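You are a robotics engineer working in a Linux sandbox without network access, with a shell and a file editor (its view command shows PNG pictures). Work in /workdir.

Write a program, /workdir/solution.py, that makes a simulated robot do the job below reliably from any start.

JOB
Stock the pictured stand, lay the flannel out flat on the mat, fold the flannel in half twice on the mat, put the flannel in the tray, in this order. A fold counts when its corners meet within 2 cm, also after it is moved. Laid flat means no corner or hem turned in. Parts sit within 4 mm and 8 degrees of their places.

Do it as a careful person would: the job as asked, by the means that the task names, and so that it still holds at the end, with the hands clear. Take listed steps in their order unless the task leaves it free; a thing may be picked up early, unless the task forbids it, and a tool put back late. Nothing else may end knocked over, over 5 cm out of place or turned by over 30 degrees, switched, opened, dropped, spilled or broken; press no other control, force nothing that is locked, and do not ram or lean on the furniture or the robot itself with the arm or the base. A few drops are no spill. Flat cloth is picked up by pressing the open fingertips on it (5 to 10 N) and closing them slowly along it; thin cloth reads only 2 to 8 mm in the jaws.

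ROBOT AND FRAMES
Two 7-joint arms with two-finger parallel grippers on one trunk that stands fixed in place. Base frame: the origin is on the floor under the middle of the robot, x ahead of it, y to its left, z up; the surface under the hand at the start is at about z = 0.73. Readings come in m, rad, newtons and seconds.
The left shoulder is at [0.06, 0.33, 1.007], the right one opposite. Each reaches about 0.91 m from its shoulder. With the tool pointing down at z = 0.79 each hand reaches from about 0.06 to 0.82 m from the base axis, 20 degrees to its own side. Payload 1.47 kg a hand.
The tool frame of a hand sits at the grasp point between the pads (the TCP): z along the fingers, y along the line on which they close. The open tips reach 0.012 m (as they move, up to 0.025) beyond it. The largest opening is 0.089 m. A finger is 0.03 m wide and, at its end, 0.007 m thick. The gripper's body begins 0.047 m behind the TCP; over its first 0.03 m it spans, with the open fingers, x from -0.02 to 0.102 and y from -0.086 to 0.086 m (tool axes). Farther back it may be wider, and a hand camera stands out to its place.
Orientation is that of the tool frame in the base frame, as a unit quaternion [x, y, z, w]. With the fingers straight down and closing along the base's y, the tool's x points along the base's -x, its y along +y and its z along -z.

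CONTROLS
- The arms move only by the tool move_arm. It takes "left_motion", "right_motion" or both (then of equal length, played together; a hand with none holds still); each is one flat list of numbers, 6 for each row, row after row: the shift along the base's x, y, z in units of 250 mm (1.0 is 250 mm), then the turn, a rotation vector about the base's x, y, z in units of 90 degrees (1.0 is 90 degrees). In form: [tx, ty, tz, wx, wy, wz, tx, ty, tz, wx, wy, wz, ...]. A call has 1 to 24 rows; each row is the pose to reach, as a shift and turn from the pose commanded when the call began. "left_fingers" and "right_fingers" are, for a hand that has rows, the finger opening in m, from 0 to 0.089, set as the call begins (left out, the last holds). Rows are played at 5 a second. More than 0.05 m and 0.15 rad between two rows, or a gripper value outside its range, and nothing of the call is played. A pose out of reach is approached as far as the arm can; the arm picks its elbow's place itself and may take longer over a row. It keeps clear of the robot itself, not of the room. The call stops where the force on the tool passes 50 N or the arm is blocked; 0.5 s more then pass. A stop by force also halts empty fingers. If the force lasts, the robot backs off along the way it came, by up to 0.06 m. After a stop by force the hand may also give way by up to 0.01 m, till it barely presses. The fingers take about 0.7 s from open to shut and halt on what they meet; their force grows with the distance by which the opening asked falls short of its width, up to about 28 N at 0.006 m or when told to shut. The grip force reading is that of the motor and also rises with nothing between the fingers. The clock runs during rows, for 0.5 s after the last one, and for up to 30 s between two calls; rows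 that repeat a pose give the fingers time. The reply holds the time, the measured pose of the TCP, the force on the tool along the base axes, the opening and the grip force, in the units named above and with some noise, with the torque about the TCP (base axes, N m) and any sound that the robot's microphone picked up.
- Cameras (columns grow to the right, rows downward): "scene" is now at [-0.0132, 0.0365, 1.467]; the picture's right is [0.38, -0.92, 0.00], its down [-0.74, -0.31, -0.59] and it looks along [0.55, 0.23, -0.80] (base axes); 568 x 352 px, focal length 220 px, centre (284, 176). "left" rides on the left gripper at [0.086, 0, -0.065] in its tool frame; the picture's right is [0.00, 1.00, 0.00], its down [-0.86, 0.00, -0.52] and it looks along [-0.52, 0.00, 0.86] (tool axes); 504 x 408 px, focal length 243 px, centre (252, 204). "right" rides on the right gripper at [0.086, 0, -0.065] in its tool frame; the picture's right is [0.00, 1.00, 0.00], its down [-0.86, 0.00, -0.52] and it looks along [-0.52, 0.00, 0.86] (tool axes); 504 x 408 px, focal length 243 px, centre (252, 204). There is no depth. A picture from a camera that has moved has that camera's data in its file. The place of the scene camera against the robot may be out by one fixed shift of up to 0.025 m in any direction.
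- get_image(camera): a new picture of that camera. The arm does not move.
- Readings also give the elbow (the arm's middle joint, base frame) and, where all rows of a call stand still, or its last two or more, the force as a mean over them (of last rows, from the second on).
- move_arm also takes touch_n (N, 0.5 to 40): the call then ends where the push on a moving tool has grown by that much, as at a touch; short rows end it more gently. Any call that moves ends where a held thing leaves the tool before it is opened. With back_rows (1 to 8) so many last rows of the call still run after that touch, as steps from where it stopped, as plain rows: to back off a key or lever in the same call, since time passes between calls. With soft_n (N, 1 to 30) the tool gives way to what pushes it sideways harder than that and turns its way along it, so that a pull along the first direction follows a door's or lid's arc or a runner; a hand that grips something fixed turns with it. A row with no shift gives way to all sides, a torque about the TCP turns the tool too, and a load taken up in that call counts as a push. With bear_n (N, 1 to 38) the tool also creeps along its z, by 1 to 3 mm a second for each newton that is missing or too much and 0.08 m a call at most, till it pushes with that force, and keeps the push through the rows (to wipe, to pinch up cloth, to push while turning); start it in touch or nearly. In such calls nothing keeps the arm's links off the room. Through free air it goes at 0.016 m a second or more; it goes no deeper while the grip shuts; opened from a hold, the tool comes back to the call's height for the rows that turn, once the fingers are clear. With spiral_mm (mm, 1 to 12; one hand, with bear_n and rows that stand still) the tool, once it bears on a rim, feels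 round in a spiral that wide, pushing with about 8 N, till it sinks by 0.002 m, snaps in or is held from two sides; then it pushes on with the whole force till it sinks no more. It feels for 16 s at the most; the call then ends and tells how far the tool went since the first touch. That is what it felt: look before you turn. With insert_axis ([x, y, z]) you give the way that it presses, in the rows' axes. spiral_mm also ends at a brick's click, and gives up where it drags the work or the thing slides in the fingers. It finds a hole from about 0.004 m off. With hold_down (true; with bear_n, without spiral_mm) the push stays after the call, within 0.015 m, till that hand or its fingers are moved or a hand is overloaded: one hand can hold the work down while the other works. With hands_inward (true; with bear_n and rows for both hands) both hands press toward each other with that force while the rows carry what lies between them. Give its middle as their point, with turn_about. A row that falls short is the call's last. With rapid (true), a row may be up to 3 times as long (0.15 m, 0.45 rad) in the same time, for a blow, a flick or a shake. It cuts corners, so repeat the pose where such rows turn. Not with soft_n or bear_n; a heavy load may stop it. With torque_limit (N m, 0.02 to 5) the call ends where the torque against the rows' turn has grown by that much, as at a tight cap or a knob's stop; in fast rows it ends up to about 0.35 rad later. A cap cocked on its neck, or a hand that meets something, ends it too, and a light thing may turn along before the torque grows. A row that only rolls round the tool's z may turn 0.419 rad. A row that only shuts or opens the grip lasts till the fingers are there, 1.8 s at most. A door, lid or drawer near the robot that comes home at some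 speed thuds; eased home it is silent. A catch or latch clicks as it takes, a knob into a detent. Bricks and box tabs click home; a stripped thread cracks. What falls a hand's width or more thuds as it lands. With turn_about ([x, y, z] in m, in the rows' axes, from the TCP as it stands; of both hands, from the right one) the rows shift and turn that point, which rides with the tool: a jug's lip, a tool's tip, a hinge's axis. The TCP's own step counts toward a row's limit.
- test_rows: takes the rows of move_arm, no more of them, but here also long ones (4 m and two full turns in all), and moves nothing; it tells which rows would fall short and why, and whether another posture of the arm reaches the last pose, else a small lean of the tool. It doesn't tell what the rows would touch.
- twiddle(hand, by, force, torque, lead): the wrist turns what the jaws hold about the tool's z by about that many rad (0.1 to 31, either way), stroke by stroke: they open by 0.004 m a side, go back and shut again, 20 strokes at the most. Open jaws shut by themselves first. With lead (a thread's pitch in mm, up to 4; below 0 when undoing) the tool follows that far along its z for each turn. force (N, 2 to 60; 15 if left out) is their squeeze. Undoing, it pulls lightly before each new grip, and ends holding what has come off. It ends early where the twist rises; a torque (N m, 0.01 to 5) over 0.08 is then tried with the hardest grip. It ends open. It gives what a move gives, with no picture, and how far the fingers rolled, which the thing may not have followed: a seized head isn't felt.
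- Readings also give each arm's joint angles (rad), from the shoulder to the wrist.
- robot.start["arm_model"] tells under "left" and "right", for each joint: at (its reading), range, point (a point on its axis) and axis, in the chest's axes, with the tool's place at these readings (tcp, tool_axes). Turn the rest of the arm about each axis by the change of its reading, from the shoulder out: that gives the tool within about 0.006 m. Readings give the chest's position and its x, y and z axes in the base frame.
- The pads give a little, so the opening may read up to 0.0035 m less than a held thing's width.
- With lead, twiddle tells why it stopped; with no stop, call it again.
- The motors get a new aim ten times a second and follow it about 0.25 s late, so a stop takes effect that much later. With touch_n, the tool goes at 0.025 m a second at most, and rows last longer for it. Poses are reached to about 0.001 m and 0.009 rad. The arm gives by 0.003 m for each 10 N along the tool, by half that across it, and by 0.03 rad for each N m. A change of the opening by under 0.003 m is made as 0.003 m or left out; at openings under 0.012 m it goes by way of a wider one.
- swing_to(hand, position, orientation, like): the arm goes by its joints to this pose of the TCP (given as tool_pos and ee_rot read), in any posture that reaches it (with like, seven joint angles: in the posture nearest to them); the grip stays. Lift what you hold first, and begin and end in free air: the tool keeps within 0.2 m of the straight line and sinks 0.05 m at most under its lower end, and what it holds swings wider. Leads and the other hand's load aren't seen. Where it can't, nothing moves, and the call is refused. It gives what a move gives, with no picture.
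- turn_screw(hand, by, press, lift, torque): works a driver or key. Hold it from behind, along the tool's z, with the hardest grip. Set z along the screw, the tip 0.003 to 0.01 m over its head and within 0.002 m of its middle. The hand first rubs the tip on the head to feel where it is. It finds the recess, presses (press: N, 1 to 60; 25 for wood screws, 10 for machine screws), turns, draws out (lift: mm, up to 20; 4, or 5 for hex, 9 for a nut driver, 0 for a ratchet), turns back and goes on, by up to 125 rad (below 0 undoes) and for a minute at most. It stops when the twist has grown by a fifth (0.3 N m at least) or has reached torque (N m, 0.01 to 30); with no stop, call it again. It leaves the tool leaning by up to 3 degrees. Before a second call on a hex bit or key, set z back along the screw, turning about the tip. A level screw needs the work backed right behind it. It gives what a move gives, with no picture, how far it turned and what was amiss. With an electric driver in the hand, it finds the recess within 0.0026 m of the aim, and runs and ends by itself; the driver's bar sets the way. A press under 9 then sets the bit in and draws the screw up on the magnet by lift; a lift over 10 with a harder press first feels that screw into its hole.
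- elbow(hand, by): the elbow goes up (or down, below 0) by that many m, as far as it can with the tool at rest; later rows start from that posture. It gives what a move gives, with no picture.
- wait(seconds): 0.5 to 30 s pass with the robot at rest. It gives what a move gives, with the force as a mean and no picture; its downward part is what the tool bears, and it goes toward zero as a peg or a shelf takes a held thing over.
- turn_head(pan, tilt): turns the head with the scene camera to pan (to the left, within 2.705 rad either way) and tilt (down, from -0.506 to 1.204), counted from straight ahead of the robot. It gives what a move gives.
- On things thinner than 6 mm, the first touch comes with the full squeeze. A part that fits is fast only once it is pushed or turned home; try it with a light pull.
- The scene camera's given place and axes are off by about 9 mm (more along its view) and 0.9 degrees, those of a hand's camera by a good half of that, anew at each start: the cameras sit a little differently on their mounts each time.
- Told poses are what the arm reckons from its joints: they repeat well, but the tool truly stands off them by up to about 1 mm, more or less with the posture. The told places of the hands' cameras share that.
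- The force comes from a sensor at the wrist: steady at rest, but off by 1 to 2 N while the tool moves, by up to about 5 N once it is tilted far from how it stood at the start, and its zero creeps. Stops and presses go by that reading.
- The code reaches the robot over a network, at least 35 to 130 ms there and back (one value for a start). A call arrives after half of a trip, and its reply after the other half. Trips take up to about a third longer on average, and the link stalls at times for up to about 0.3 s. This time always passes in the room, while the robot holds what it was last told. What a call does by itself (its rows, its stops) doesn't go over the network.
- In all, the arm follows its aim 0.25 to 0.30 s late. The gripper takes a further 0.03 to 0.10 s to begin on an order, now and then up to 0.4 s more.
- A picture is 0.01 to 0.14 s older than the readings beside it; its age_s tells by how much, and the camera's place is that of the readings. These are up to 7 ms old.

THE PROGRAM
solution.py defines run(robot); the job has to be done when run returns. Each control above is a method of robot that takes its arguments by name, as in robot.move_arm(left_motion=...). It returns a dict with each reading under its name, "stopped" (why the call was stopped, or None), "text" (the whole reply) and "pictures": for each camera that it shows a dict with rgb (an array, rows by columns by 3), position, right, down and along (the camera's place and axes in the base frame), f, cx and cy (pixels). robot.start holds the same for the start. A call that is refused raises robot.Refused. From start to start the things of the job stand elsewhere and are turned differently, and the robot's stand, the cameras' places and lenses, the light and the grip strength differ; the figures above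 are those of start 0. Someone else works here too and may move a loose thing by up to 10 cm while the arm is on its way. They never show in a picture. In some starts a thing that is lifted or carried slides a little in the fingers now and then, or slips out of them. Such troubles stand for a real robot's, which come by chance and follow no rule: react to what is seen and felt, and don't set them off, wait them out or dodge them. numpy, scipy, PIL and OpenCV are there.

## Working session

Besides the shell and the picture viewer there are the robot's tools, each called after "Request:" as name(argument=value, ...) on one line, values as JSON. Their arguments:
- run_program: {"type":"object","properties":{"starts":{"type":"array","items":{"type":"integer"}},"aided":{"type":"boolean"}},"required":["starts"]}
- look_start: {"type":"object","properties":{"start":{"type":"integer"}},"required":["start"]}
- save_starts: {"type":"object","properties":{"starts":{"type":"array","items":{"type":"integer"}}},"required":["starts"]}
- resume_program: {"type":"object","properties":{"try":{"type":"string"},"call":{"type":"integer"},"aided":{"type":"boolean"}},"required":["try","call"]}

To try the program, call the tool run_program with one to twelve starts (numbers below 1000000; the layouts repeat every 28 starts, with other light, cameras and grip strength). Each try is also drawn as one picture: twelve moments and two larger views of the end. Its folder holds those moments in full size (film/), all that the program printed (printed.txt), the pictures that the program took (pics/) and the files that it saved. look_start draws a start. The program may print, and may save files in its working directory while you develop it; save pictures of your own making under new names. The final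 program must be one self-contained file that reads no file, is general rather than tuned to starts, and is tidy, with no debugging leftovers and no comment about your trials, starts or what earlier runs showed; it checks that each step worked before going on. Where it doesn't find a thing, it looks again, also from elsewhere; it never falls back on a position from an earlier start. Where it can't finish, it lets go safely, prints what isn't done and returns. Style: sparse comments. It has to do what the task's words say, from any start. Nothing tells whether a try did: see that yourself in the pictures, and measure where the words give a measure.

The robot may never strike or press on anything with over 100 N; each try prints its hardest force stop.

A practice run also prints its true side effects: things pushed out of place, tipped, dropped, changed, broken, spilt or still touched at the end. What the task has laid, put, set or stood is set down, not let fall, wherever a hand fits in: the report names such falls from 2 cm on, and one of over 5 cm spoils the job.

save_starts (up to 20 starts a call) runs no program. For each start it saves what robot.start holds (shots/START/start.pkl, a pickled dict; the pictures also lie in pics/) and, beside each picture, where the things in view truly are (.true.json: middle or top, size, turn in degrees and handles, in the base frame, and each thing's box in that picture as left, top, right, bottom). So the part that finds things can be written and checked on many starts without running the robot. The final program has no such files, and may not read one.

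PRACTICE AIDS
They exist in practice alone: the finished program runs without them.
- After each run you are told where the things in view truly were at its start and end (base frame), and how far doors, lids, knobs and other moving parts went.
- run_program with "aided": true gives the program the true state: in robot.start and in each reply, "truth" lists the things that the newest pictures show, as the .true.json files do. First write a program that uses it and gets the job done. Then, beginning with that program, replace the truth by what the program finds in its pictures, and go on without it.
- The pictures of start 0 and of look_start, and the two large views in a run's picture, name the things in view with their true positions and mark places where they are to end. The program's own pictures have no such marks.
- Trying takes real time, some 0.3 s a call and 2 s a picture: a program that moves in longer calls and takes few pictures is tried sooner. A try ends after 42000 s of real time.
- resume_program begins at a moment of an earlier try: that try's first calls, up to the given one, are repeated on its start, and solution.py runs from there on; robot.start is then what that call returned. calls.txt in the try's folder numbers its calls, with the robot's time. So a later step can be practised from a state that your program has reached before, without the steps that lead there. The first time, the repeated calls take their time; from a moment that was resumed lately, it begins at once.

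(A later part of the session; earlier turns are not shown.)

```bash
cd /workdir; for r in 293 298 301 304; do echo == $r; grep "^stroke\|^outline\|^spot\|^mat" runs/045_start$r/log.txt | cut -c1-170 | head -36; done
```

```text
== 293
mat 0.71 [[ 0.2 -0.2 -0. ] t0.0/0 y-0.0]
outline 0.268 uneven 245.1 [0.1855 0.2365] open 0.27 top 0.795  own 378,275,15 407,194,1 537,125,1 553,316,1
spot [-0.0281 -0.0191] Spot(middle=array([0.4221, 0.1757]), way=array([-1.,  0.]), run_up=np.float64(0.052807336947660974))
outline 0.984 uneven 14.0 [0.3376 0.3379] open 0.98 top 0.745  own 262,15,2 584,36,1 574,368,1 271,339,1
stroke left 0.2 c3[33, -11, 1] -2.3 [-0.216   0.0578]
stroke right 0.24 c0[6, 2, 2] -0.74 [ 0. -0.]
stroke left 0.41 c1[-10, 5, 1] -2.3 [ 0.2155 -0.0597]
stroke left 0.3 c2[-1, 0, 1] -0.72 [0. 0.]
outline 0.987 uneven 19.0 [0.3374 0.3382] open 0.98 top 0.744  own 255,18,1 578,44,1 566,373,1 265,342,1
spot [-0.0281 -0.0191] Spot(middle=array([0.4221, 0.1757]), way=array([-1.,  0.]), run_up=np.float64(0.052807336947660974))
outline 1.013 uneven 0.4 [0.3405 0.3401] open 1.0 top 0.744  own 588,-1,1 260,9,14 260,341,12 586,330,13
stroke left 0.18 c2[5, -3, 12] -2.38 [-0.1414  0.0028]
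stroke right 0.23 c1[10, 6, 14] -0.8 [ 0. -0.]
stroke right 0.42 c0[-2, 1, 1] -2.37 [ 0.2112 -0.0734]
stroke left 0.31 c3[-9, -8, 13] -0.8 [0. 0.]
outline 1.014 uneven 0.1 [0.3401 0.3408] open 0.98 top 0.743  own 626,34,1 299,40,13 294,372,11 622,367,12
outline 1.004 uneven 2.4 [0.3381 0.3394] open 0.98 top 0.743  own 626,34,1 299,40,13 294,372,11 622,367,12
outline 1.005 uneven 3.2 [0.3388 0.3397] open 0.98 top 0.743  own 626,34,1 299,40,13 294,372,11 622,367,12
outline 1.006 uneven 2.5 [0.3382 0.3396] open 0.98 top 0.743  own 626,34,1 299,40,13 294,372,11 622,367,12
stroke left 0.16 c2[3, -1, 11] -2.36 [-0.  0.]
stroke right 0.25 c1[11, 5, 13] -0.8 [ 0. -0.]
stroke left 0.97 c0[-2, 1, 1] -2.36 [ 0.6355 -0.3551]
stroke left 0.32 c3[-8, -4, 12] -0.79 [0. 0.]
outline 1.002 uneven 9.4 [0.3407 0.3394] open 0.98 top 0.743  own 651,62,1 329,67,13 322,399,10 649,397,12
outline 0.993 uneven 12.2 [0.3384 0.3371] open 0.98 top 0.743  own 651,62,1 329,67,13 322,399,10 649,397,12
outline 0.992 uneven 10.8 [0.3393 0.337 ] open 0.98 top 0.743  own 651,62,1 329,67,13 322,399,10 649,397,12
outline 0.992 uneven 10.8 [0.3385 0.3372] open 0.98 top 0.743  own 651,62,1 329,67,13 322,399,10 649,397,12
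stroke left 0.17 c2[3, -2, 10] -2.36 [-0.  0.]
stroke right 0.27 c1[11, 5, 13] -0.79 [ 0. -0.]
stroke left 5.52 c0[-4, 1, 1] -2.36 [ 0.7767 -0.216 ]
stroke left 0.34 c3[-7, -2, 12] -0.79 [0. 0.]
outline 1.003 uneven 8.8 [0.3402 0.3395] open 0.98 top 0.743  own 651,62,1 329,65,13 322,399,10 650,397,11
outline 0.995 uneven 10.0 [0.3393 0.3383] open 0.98 top 0.743  own 651,62,1 329,65,13 322,399,10 650,397,11
outline 0.994 uneven 10.0 [0.3385 0.3374] open 0.98 top 0.743  own 651,62,1 329,65,13 322,399,10 650,397,11
outline 0.995 uneven 9.6 [0.3385 0.3374] open 0.98 top 0.743  own 651,62,1 329,65,13 322,399,10 650,397,11
stroke left 0.17 c2[3, -2, 10] -2.36 [-0.  0.]
== 298
mat 0.76 [[ 0.2  0.1 -0. ] t0.0/0 y0.1]
outline 0.208 uneven 266.5 [0.1876 0.1819] open 0.2 top 0.794  own 413,238,1 435,162,1 571,91,1 580,275,1
spot [-0.0328  0.0382] Spot(middle=array([0.4174, 0.2332]), way=array([-1.,  0.]), run_up=np.float64(0.054405952082331385))
outline 0.949 uneven 25.5 [0.34   0.3405] open 0.95 top 0.742  own 222,63,2 547,109,9 508,434,1 193,372,-16
spot [-0.0328  0.0382] Spot(middle=array([0.4174, 0.2332]), way=array([-1.,  0.]), run_up=np.float64(0.054405952082331385))
outline 1.012 uneven 4.3 [0.3407 0.3408] open 1.0 top 0.745  own 586,75,1 251,82,2 251,412,9 584,401,13
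stroke left 0.17 c2[4, -2, 9] -2.36 [-0.0711 -0.0703]
stroke right 0.26 c1[4, 9, 2] -0.78 [ 0. -0.]
stroke left 0.45 c0[-2, 2, 1] -2.35 [ 0.2837 -0.1396]
stroke left 0.38 c3[-4, -13, 13] -0.79 [0.0711 0.212 ]
outline 0.923 uneven 29.6 [0.3296 0.3359] open 0.91 top 0.758  own 640,130,2 322,124,2 315,434,4 621,457,1
spot [-0.0328  0.0382] Spot(middle=array([0.4174, 0.2332]), way=array([-1.,  0.]), run_up=np.float64(0.054405952082331385))
outline 1.017 uneven 3.4 [0.3415 0.3414] open 0.99 top 0.743  own 582,49,1 249,76,1 271,405,9 604,382,5
stroke left 0.19 c2[6, -1, 9] -2.41 [-0.1333  0.1491]
stroke right 0.25 c1[6, 10, 1] -0.85 [ 0. -0.]
stroke left 0.83 c0[-2, 6, 1] -2.43 [ 0.4568 -0.5304]
stroke left 0.31 c3[-2, -2, 5] -0.85 [0. 0.]
outline 1.018 uneven 3.9 [0.3406 0.3422] open 1.0 top 0.741  own 615,75,1 281,97,1 300,427,9 633,408,5
spot [-0.0328  0.0382] Spot(middle=array([0.4174, 0.2332]), way=array([-1.,  0.]), run_up=np.float64(0.054405952082331385))
outline 1.014 uneven 0.6 [0.3412 0.3388] open 1.0 top 0.743  own 254,67,12 583,70,11 587,401,1 251,397,1
stroke left 0.17 c3[0, -6, 1] -2.37 [-0.0714 -0.0701]
stroke right 0.26 c0[6, 5, 12] -0.79 [ 0. -0.]
stroke left 0.37 c1[-4, 11, 11] -2.37 [0.0717 0.0697]
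stroke left 0.31 c2[-2, 1, 1] -0.79 [0. 0.]
outline 1.015 uneven 0.8 [0.3412 0.3406] open 1.0 top 0.742  own 254,66,11 583,70,11 587,401,1 251,397,1
outline 0.516 uneven 168.4 [0.1724 0.3425] open 0.53 top 0.744 PAIRS 13 14 own 262,211,13 591,213,13 597,211,1 259,215,1
outline 0.261 uneven 247.5 [0.174  0.1741] open 0.26 top 0.748 ALL 20 own 460,96,1 470,104,17 478,101,3 473,106,2
outline 0.258 uneven 248.4 [0.1728 0.1705] open 0.27 top 0.751 ALL 19 own 546,-173,5 537,-176,21 546,-180,8 548,-175,7
== 301
mat 0.78 [[ 0.3 -0.4  0. ] t0.0/0 y-0.2]
outline 0.205 uneven 266.2 [0.2016 0.1782] open 0.2 top 0.806  own 293,196,12 350,162,1 511,163,3 438,330,2
spot [-0.0094  0.0334] Spot(middle=array([0.441, 0.228]), way=array([-0.9988,  0.05  ]), run_up=0.08)
outline 0.206 uneven 266.0 [0.2041 0.1768] open 0.2 top 0.806  own 293,196,12 350,162,1 511,163,3 438,330,2
spot [-0.0094  0.0334] Spot(middle=array([0.441, 0.228]), way=array([-0.9988,  0.05  ]), run_up=0.08)
outline 0.888 uneven 57.9 [0.3318 0.3338] open 0.87 top 0.759  own 266,90,1 594,141,5 481,409,1 241,398,26
spot [-0.0094  0.0334] Spot(middle=array([0.441, 0.228]), way=array([-0.9988,  0.05  ]), run_up=0.08)
outline 1.019 uneven 1.0 [0.3409 0.3415] open 1.0 top 0.74  own 269,73,10 284,404,10 619,388,2 596,53,1
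stroke left 0.16 c1[5, -4, 10] -2.4 [-0.  0.]
stroke right 0.27 c0[6, 5, 10] -0.83 [ 0. -0.]
stroke left 0.35 c3[-9, 1, 1] -2.4 [0. 0.]
stroke left 0.32 c2[-1, -5, 2] -0.84 [0. 0.]
outline 1.012 uneven 4.3 [0.341  0.3417] open 1.0 top 0.743  own 241,99,9 260,433,9 594,411,2 567,76,1
spot [-0.0094  0.0334] Spot(middle=array([0.441, 0.228]), way=array([-0.9988,  0.05  ]), run_up=0.08)
outline 1.021 uneven -1.4 [0.3432 0.3409] open 1.0 top 0.745  own 599,50,1 616,385,1 284,402,10 271,69,15
stroke left 0.16 c2[4, -3, 10] -2.41 [-0.  0.]
stroke right 0.63 c3[8, 7, 15] -0.83 [-0.2349 -0.4846]
stroke left 0.35 c0[-4, 5, 1] -2.41 [0. 0.]
stroke left 0.32 c1[-4, -3, 1] -0.83 [0. 0.]
outline 1.028 uneven 0.5 [0.3445 0.3415] open 1.0 top 0.743  own 570,26,1 585,361,1 252,376,8 242,40,13
outline 0.518 uneven 162.1 [0.1729 0.342 ] open 0.53 top 0.747 PAIRS 2 19 own 617,161,3 617,160,1 279,160,1 289,160,17
outline 0.266 uneven 246.0 [0.174 0.174] open 0.26 top 0.748 ALL 18 own 475,99,6 477,100,4 476,99,3 460,95,1
outline 0.260 uneven 247.8 [0.1744 0.172 ] open 0.25 top 0.749 ALL 10 own 437,-165,10 439,-164,8 439,-170,7 436,-161,5
== 304
mat 0.55 [[ 1.9 -0.4 -0. ] t0.0/0 y0.1]
outline 0.287 uneven 251.3 [0.1972 0.2168] open 0.28 top 0.804  own 412,273,16 426,192,1 557,105,1 577,318,6
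spot [-0.0094  0.0239] Spot(middle=array([0.4425, 0.2185]), way=array([-1.,  0.]), run_up=0.08)
outline 0.620 uneven 147.2 [0.3242 0.3176] open 0.62 top 0.769  own 227,47,16 373,97,3 571,204,1 279,358,2
spot [-0.0094  0.0239] Spot(middle=array([0.4425, 0.2185]), way=array([-1.,  0.]), run_up=0.08)
outline 0.973 uneven 21.4 [0.3415 0.3363] open 0.96 top 0.751  own 271,55,1 587,93,4 596,402,1 290,382,1
stroke left 0.18 c3[27, -14, 1] -2.34 [-0.0698 -0.0716]
stroke right 0.26 c0[2, 1, 1] -0.76 [ 0. -0.]
stroke left 0.34 c1[-18, 32, 4] -2.35 [0. 0.]
stroke left 0.38 c2[-3, 0, 1] -0.76 [0.0646 0.2141]
outline 0.983 uneven 14.9 [0.337  0.3388] open 0.97 top 0.752  own 237,83,3 548,110,22 563,427,1 258,413,1
spot [-0.0094  0.0239] Spot(middle=array([0.4425, 0.2185]), way=array([-1.,  0.]), run_up=0.08)
outline 0.983 uneven 16.2 [0.3374 0.3394] open 0.97 top 0.752  own 237,83,3 548,110,22 563,428,1 258,413,1
spot [-0.0094  0.0239] Spot(middle=array([0.4425, 0.2185]), way=array([-1.,  0.]), run_up=0.08)
outline 1.019 uneven 0.0 [0.3422 0.3422] open 0.98 top 0.746  own 610,48,5 278,57,1 281,386,16 606,383,12
stroke left 0.16 c2[9, -4, 16] -2.36 [-0.0707  0.0707]
stroke right 0.26 c1[7, 9, 1] -0.79 [ 0. -0.]
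stroke left 0.35 c0[-3, 2, 5] -2.37 [0. 0.]
stroke left 0.32 c3[-9, -5, 12] -0.79 [0. 0.]
outline 1.016 uneven 1.8 [0.3414 0.3422] open 1.0 top 0.741  own 649,84,5 318,87,1 314,419,11 643,419,10
outline 0.515 uneven 169.8 [0.1731 0.3409] open 0.52 top 0.742 PAIRS 8 8 own 620,121,7 289,123,3 281,122,1 619,126,1
outline 0.264 uneven 246.4 [0.1761 0.1821] open 0.26 top 0.767 ALL 37 own 439,59,10 421,80,1 453,72,1 458,74,1
spot [-0.0094  0.0239] Spot(middle=array([0.4425, 0.2185]), way=array([-1.,  0.]), run_up=0.08)
```

```bash
cd /workdir; cat dev/exp_l9.py | head -80; for r in $(ls runs | grep -E "^0(3[6-9]|4[0-4])"); do echo == $r; cut -c1-200 runs/$r/log.txt | grep -v "^plan\|^unmoved\|^  shut\|^mat\|^leaflet\|^board\|^tray" | tail -14; done 2>/dev/null | tail -120
```

```text
def run(robot):
    rig, bench = lab(robot, '019_start7'); f = Folder(bench); f.place = vec(.436, .23)
    zl, pitch, g0, g1, force = {41: (.035, 0, .04, .028, 6), 42: (.05, 0, .032, .026, 6), 43: (.042, 0, .036, .026, 6), 44: (.028, 0, .044, .028, 6), 37: (.035, 0, .044, .02, 6), 38: (.05, 0, .036, .016, 6), 39: (.05, 0, .052, .026, 6), 40: (.05, -.3, .044, .028, 4)}[RUN]
    X = .4355; yaws = {'left': -PI / 2, 'right': -1.5 * PI}; ys = {'left': .303, 'right': .163}
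    pose = lambda h, z, dy=0, lean=0: Pose.by_point((X, ys[h] + dy, TABLE + z), yaws[h], (0, lean))
    bench.park('left')
    bench.travel('right', pose('right', .06), fingers=g0)
    bench.travel('left', pose('left', .03), fingers=.052)
    rig.go('left', pose('left', .005 - .0255 + tip_reach(.052)), step=.012, rest=1)
    rig.stay('left', 7, bear_n=8)
    for opening in np.linspace(.052, .026, 4)[1:]: rig.stay('left', 1, fingers=opening, bear_n=8)
    shift(rig, [0, 0, .0075], ['left'], rest=1); rig.stay('left', 1, fingers=0)
    rig.go('left', pose('left', zl, 0, pitch), step=.008, rest=2); snap(rig, 'b0', ['right'])
    rig.go('right', pose('right', .006 - .0255 + tip_reach(g0)), step=.012, rest=1)
    rig.stay('right', 6, bear_n=force); snap(rig, 'b1', ['right'])
    for opening in np.linspace(g0, g1, round((g0 - g1) / .008) + 1)[1:]: rig.stay('right', 1, fingers=opening, bear_n=force)
    snap(rig, 'b2', ['right'])
    shift(rig, [0, 0, .005 + .00065 * force], ['right'], rest=1); rig.stay('right', 1, fingers=0); snap(rig, 'b3', ['right'])
    rig.move({'left': [pose('left', .19)], 'right': [pose('right', .19, -.005)]}, step=.02, rest=2); snap(rig, 'b4')
    print('hang', np.round(1000 * norm(corners() - f.tips('right'))))
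== 036_start7
wall 0.6 {'left': array([ 0.0007,  0.0063, -0.0017,  0.0035,  0.0019, -0.0011]), 'right': array([-0.0024, -0.0012,  0.0015, -0.0044,  0.0077, -0.0088])}
a0      t284 r [436.6  92.3  26.1] F0.3 Mx0.05 g69.9 top 0.744 PAIRS 7 27 own 607,148,1 272,152,4 266,150,1 587,166,1
a1      t293 r [436.5  92.5  26.1] F0.2 Mx0.08 g69.9 top 0.751 PAIRS 8 25 own 604,165,1 275,166,4 268,165,1 583,179,1
0.004
a2      t294 r [436.5  92.5  26.1] F0.2 Mx0.09 g69.9 top 0.766 PAIRS 8 25 own 604,166,1 276,168,4 269,167,1 583,180,1
a3      t296 r [436.5  92.5  26.1] F0.2 Mx0.08 g69.9 top 0.782 PAIRS 8 26 own 602,170,1 279,173,4 272,172,1 580,183,1
a4      t298 r [436.5  92.5  26.1] F0.2 Mx0.08 g69.9 top 0.797 PAIRS 9 25 own 597,174,1 285,178,4 277,177,1 576,188,1
a5      t299 r [436.5  92.5  26.1] F0.2 Mx0.04 g69.9 top 0.805 PAIRS 9 26 own 592,176,1 289,179,4 281,178,1 571,191,1
b0      t301 r [435.7 155.2  66.3] F0.2 Mx0.00 g69.9 top 0.805 PAIRS 9 26 own 592,176,1 289,179,4 281,178,1 571,191,1
b1      t303 r [436.2 155.9   3.9] F0.6 Mx0.01 g69.9 top 0.803 PAIRS 10 26 own 592,176,1 291,179,4 281,178,1 571,191,1
b2      t310 r [436.6 157.7   2.1] F6.5 Mx-0.04 g26.9 top 0.803 PAIRS 11 26 own 571,164,1 314,167,4 304,164,1 552,182,1
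b3      t313 r [435.8 155.6   4.9] F0.1 Mx-0.02 g3.6 top 0.803 PAIRS 16 26 own 572,165,1 319,163,4 303,164,1 552,182,1
b4      t316 l [436.3 302.7 190.6] F0.1 Mx0.04 g4.0 | r [436.2 155.8 169.8] F0.3 Mx0.02 g3.6 top 0.937 ALL 78 own 466,158,36 394,154,66 419,158,37 417,176,49
== 037_start7
wall 0.6 {'left': array([ 0.0007,  0.0063, -0.0017,  0.0035,  0.0019, -0.0011]), 'right': array([-0.0024, -0.0012,  0.0015, -0.0044,  0.0077, -0.0088])}
b0      t294 r [436.8 166.9  61.3] F0.3 Mx-0.01 g44.1 top 0.78 PAIRS 9 25 own 603,169,1 279,174,4 271,173,1 582,182,1
b1      t298 r [438.4 168.    2.1] F4.5 Mx0.01 g44.3 top 0.78 PAIRS 9 25 own 603,169,1 280,175,4 272,173,1 582,183,1
b2      t301 r [438.  168.9   2.6] F5.6 Mx-0.03 g18.1 top 0.78 PAIRS 10 24 own 595,166,1 292,169,4 282,168,1 577,182,1
b3      t303 r [437.6 167.2   5.7] F0.8 Mx-0.02 g4.4 top 0.78 PAIRS 14 23 own 589,161,1 303,164,4 289,163,1 572,177,1
b4      t306 l [437.5 302.2 189.7] F0.0 Mx0.04 g3.6 | r [437.5 162.2 190.1] F-0.0 Mx0.00 g4.4 top 0.941 ALL 34 own 461,145,45 432,139,61 447,144,38 439,157,54
hang [148. 131. 153. 136.]
== 038_start7
wall 0.6 {'left': array([ 0.0007,  0.0063, -0.0017,  0.0035,  0.0019, -0.0011]), 'right': array([-0.0024, -0.0012,  0.0015, -0.0044,  0.0077, -0.0088])}
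b0      t294 r [437.2 166.9  60.5] F0.1 Mx-0.01 g35.9 top 0.795 PAIRS 9 26 own 599,172,1 284,179,4 276,178,1 577,186,1
b1      t298 r [438.6 168.3   2.3] F4.3 Mx0.00 g35.9 top 0.794 PAIRS 10 26 own 597,172,1 287,179,4 277,178,1 576,187,1
b2      t300 r [439.9 168.6   2.2] F6.0 Mx0.04 g15.5 top 0.794 PAIRS 10 25 own 590,170,1 298,173,4 288,172,1 570,185,1
b3      t307 r [437.4 167.5   3.9] F0.6 Mx-0.01 g4.8 top 0.794 PAIRS 15 23 own 587,169,1 302,169,4 288,172,1 570,185,1
b4      t310 l [437.6 302.8 190.6] F0.3 Mx-0.00 g3.6 | r [438.  162.4 190.2] F0.0 Mx0.02 g4.8 top 0.937 ALL 35 own 452,144,41 435,135,70 444,145,39 437,159,53
hang [151. 123. 152. 137.]
== 039_start7
wall 0.6 {'left': array([ 0.0007,  0.0063, -0.0017,  0.0035,  0.0019, -0.0011]), 'right': array([-0.0024, -0.0012,  0.0015, -0.0044,  0.0077, -0.0088])}
b0      t295 r [436.8 166.7  62.6] F0.1 Mx0.04 g52.1 top 0.796 PAIRS 8 25 own 599,173,1 284,181,4 277,180,1 578,187,1
b1      t299 r [438.7 168.1   2.1] F4.2 Mx-0.01 g52.5 top 0.795 PAIRS 9 25 own 598,174,1 285,181,4 277,180,1 577,188,1
b2      t302 r [439.1 169.3   2.2] F6.8 Mx-0.05 g25.2 top 0.795 PAIRS 10 24 own 586,172,1 301,175,4 292,173,1 567,187,1
b3      t305 r [437.7 167.5   4.5] F0.7 Mx0.03 g11.5 top 0.795 PAIRS 10 23 own 580,167,1 301,174,4 291,173,1 564,184,1
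b4      t308 l [437.2 303.  190. ] F0.2 Mx0.04 g3.6 | r [437.9 161.8 190.4] F0.4 Mx0.00 g11.5 top 0.945 PAIRS 21 31 own 449,149,48 433,147,62 407,217,1 437,222,9
hang [144. 129. 200. 191.]
== 040_start7
wall 0.6 {'left': array([ 0.0007,  0.0063, -0.0017,  0.0035,  0.0019, -0.0011]), 'right': array([-0.0024, -0.0012,  0.0015, -0.0044,  0.0077, -0.0088])}
b0      t294 r [437.  166.9  61.3] F0.2 Mx0.01 g44.1 top 0.803 PAIRS 9 25 own 592,173,1 291,178,4 283,177,1 572,188,1
b1      t298 r [437.9 167.9   2.5] F2.2 Mx0.01 g44.1 top 0.801 PAIRS 10 25 own 592,174,1 294,178,4 284,177,1 571,188,1
b2      t301 r [438.8 167.9   2.3] F4.5 Mx-0.01 g27.3 top 0.801 PAIRS 12 26 own 586,171,1 304,172,4 293,170,1 566,187,1
b3      t304 r [438.  168.2   7.3] F2.2 Mx-0.01 g4.8 top 0.801 PAIRS 19 23 own 572,166,1 324,162,4 305,162,1 556,183,1
b4      t307 l [438.1 303.2 190.4] F0.3 Mx0.03 g4.0 | r [437.2 162.3 191. ] F0.1 Mx0.05 g4.4 top 0.958 ALL 78 own 475,138,71 399,153,82 423,142,55 421,156,73
hang [128. 116. 138. 119.]
== 041_start7
wall 0.6 {'left': array([ 0.0007,  0.0063, -0.0017,  0.0035,  0.0019, -0.0011]), 'right': array([-0.0024, -0.0012,  0.0015, -0.0044,  0.0077, -0.0088])}
b0      t295 r [435.3 162.8  60.9] F0.2 Mx0.02 g39.9 top 0.78 PAIRS 8 25 own 602,169,1 278,174,4 271,173,1 581,183,1
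b1      t299 r [436.4 164.2   2.3] F4.3 Mx-0.06 g39.9 top 0.78 PAIRS 9 25 own 601,169,1 279,174,4 271,173,1 580,183,1
b2      t301 r [436.7 164.9   2.5] F7.3 Mx-0.10 g26.5 top 0.78 PAIRS 9 23 own 598,168,1 285,170,4 277,169,1 580,183,1
b3      t304 r [435.4 163.    7. ] F1.4 Mx-0.05 g4.0 top 0.78 PAIRS 9 23 own 586,161,1 291,166,4 283,164,1 571,179,1
b4      t307 l [435.1 302.7 190.1] F0.3 Mx0.04 g3.6 | r [435.  158.3 190. ] F0.1 Mx-0.03 g4.0 top 0.939 ALL 37 own 456,148,43 419,146,47 443,147,38 433,159,53
hang [149. 144. 153. 137.]
== 042_start7
wall 0.6 {'left': array([ 0.0007,  0.0063, -0.0017,  0.0035,  0.0019, -0.0011]), 'right': array([-0.0024, -0.0012,  0.0015, -0.0044,  0.0077, -0.0088])}
b0      t295 r [435.3 163.5  60.7] F0.1 Mx-0.02 g31.9 top 0.796 PAIRS 8 25 own 597,175,1 283,180,4 276,179,1 576,188,1
b1      t299 r [436.7 163.7   2.1] F4.2 Mx-0.04 g31.9 top 0.795 PAIRS 9 26 own 597,175,1 285,179,4 277,179,1 575,189,1
b2      t300 r [436.9 164.1   2.1] F5.3 Mx-0.01 g24.4 top 0.795 PAIRS 10 26 own 594,174,1 290,178,4 281,177,1 573,189,1
b3      t307 r [436.  162.6   7.5] F2.5 Mx-0.03 g6.3 top 0.795 PAIRS 10 24 own 589,172,1 296,175,4 286,174,1 570,187,1
b4      t310 l [435.1 302.7 190.4] F0.2 Mx0.03 g4.0 | r [435.8 157.7 190.6] F0.2 Mx-0.01 g4.4 top 0.942 ALL 37 own 450,144,47 416,148,60 429,146,40 428,160,55
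hang [145. 132. 151. 136.]
== 043_start7
wall 0.6 {'left': array([ 0.0007,  0.0063, -0.0017,  0.0035,  0.0019, -0.0011]), 'right': array([-0.0024, -0.0012,  0.0015, -0.0044,  0.0077, -0.0088])}
b0      t294 r [435.  163.1  61.1] F0.3 Mx0.01 g35.9 top 0.786 PAIRS 8 26 own 601,172,1 281,175,4 274,174,1 579,185,1
b1      t298 r [436.8 163.9   2.1] F4.5 Mx-0.01 g35.9 top 0.785 PAIRS 9 25 own 600,172,1 282,175,4 274,174,1 579,186,1
b2      t299 r [437.1 164.1   2.5] F5.9 Mx-0.04 g24.8 top 0.785 PAIRS 10 25 own 597,171,1 288,172,4 279,171,1 577,186,1
b3      t302 r [436.3 163.3   7.7] F1.6 Mx-0.04 g4.8 top 0.786 PAIRS 13 23 own 588,166,1 299,167,4 286,167,1 571,182,1
b4      t305 l [435.8 302.9 190. ] F0.2 Mx0.04 g4.0 | r [435.6 158.2 190.6] F-0.0 Mx0.01 g4.0 top 0.942 ALL 34 own 462,144,49 429,143,59 446,147,37 438,159,52
hang [145. 133. 154. 139.]
== 044_start7
wall 0.6 {'left': array([ 0.0007,  0.0063, -0.0017,  0.0035,  0.0019, -0.0011]), 'right': array([-0.0024, -0.0012,  0.0015, -0.0044,  0.0077, -0.0088])}
b0      t294 r [435.2 162.9  61.1] F0.2 Mx0.03 g44.1 top 0.773 PAIRS 8 25 own 603,167,1 276,171,4 269,169,1 582,181,1
b1      t298 r [436.7 164.3   2.2] F4.1 Mx-0.05 g44.3 top 0.773 PAIRS 9 25 own 603,167,1 277,171,4 269,170,1 582,181,1
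b2      t300 r [436.4 165.1   2.5] F7.1 Mx-0.08 g25.6 top 0.772 PAIRS 10 23 own 597,164,1 286,166,4 277,165,1 580,180,1
b3      t307 r [435.9 163.1   6.7] F1.4 Mx-0.03 g5.3 top 0.773 PAIRS 9 23 own 587,157,1 291,161,4 283,159,1 572,174,1
b4      t310 l [434.7 303.2 190.4] F0.2 Mx0.02 g4.0 | r [435.3 158.  190.6] F0.1 Mx-0.01 g4.8 top 0.937 ALL 25 own 449,146,39 425,147,44 437,147,34 431,159,49
hang [153. 147. 157. 142.]
```

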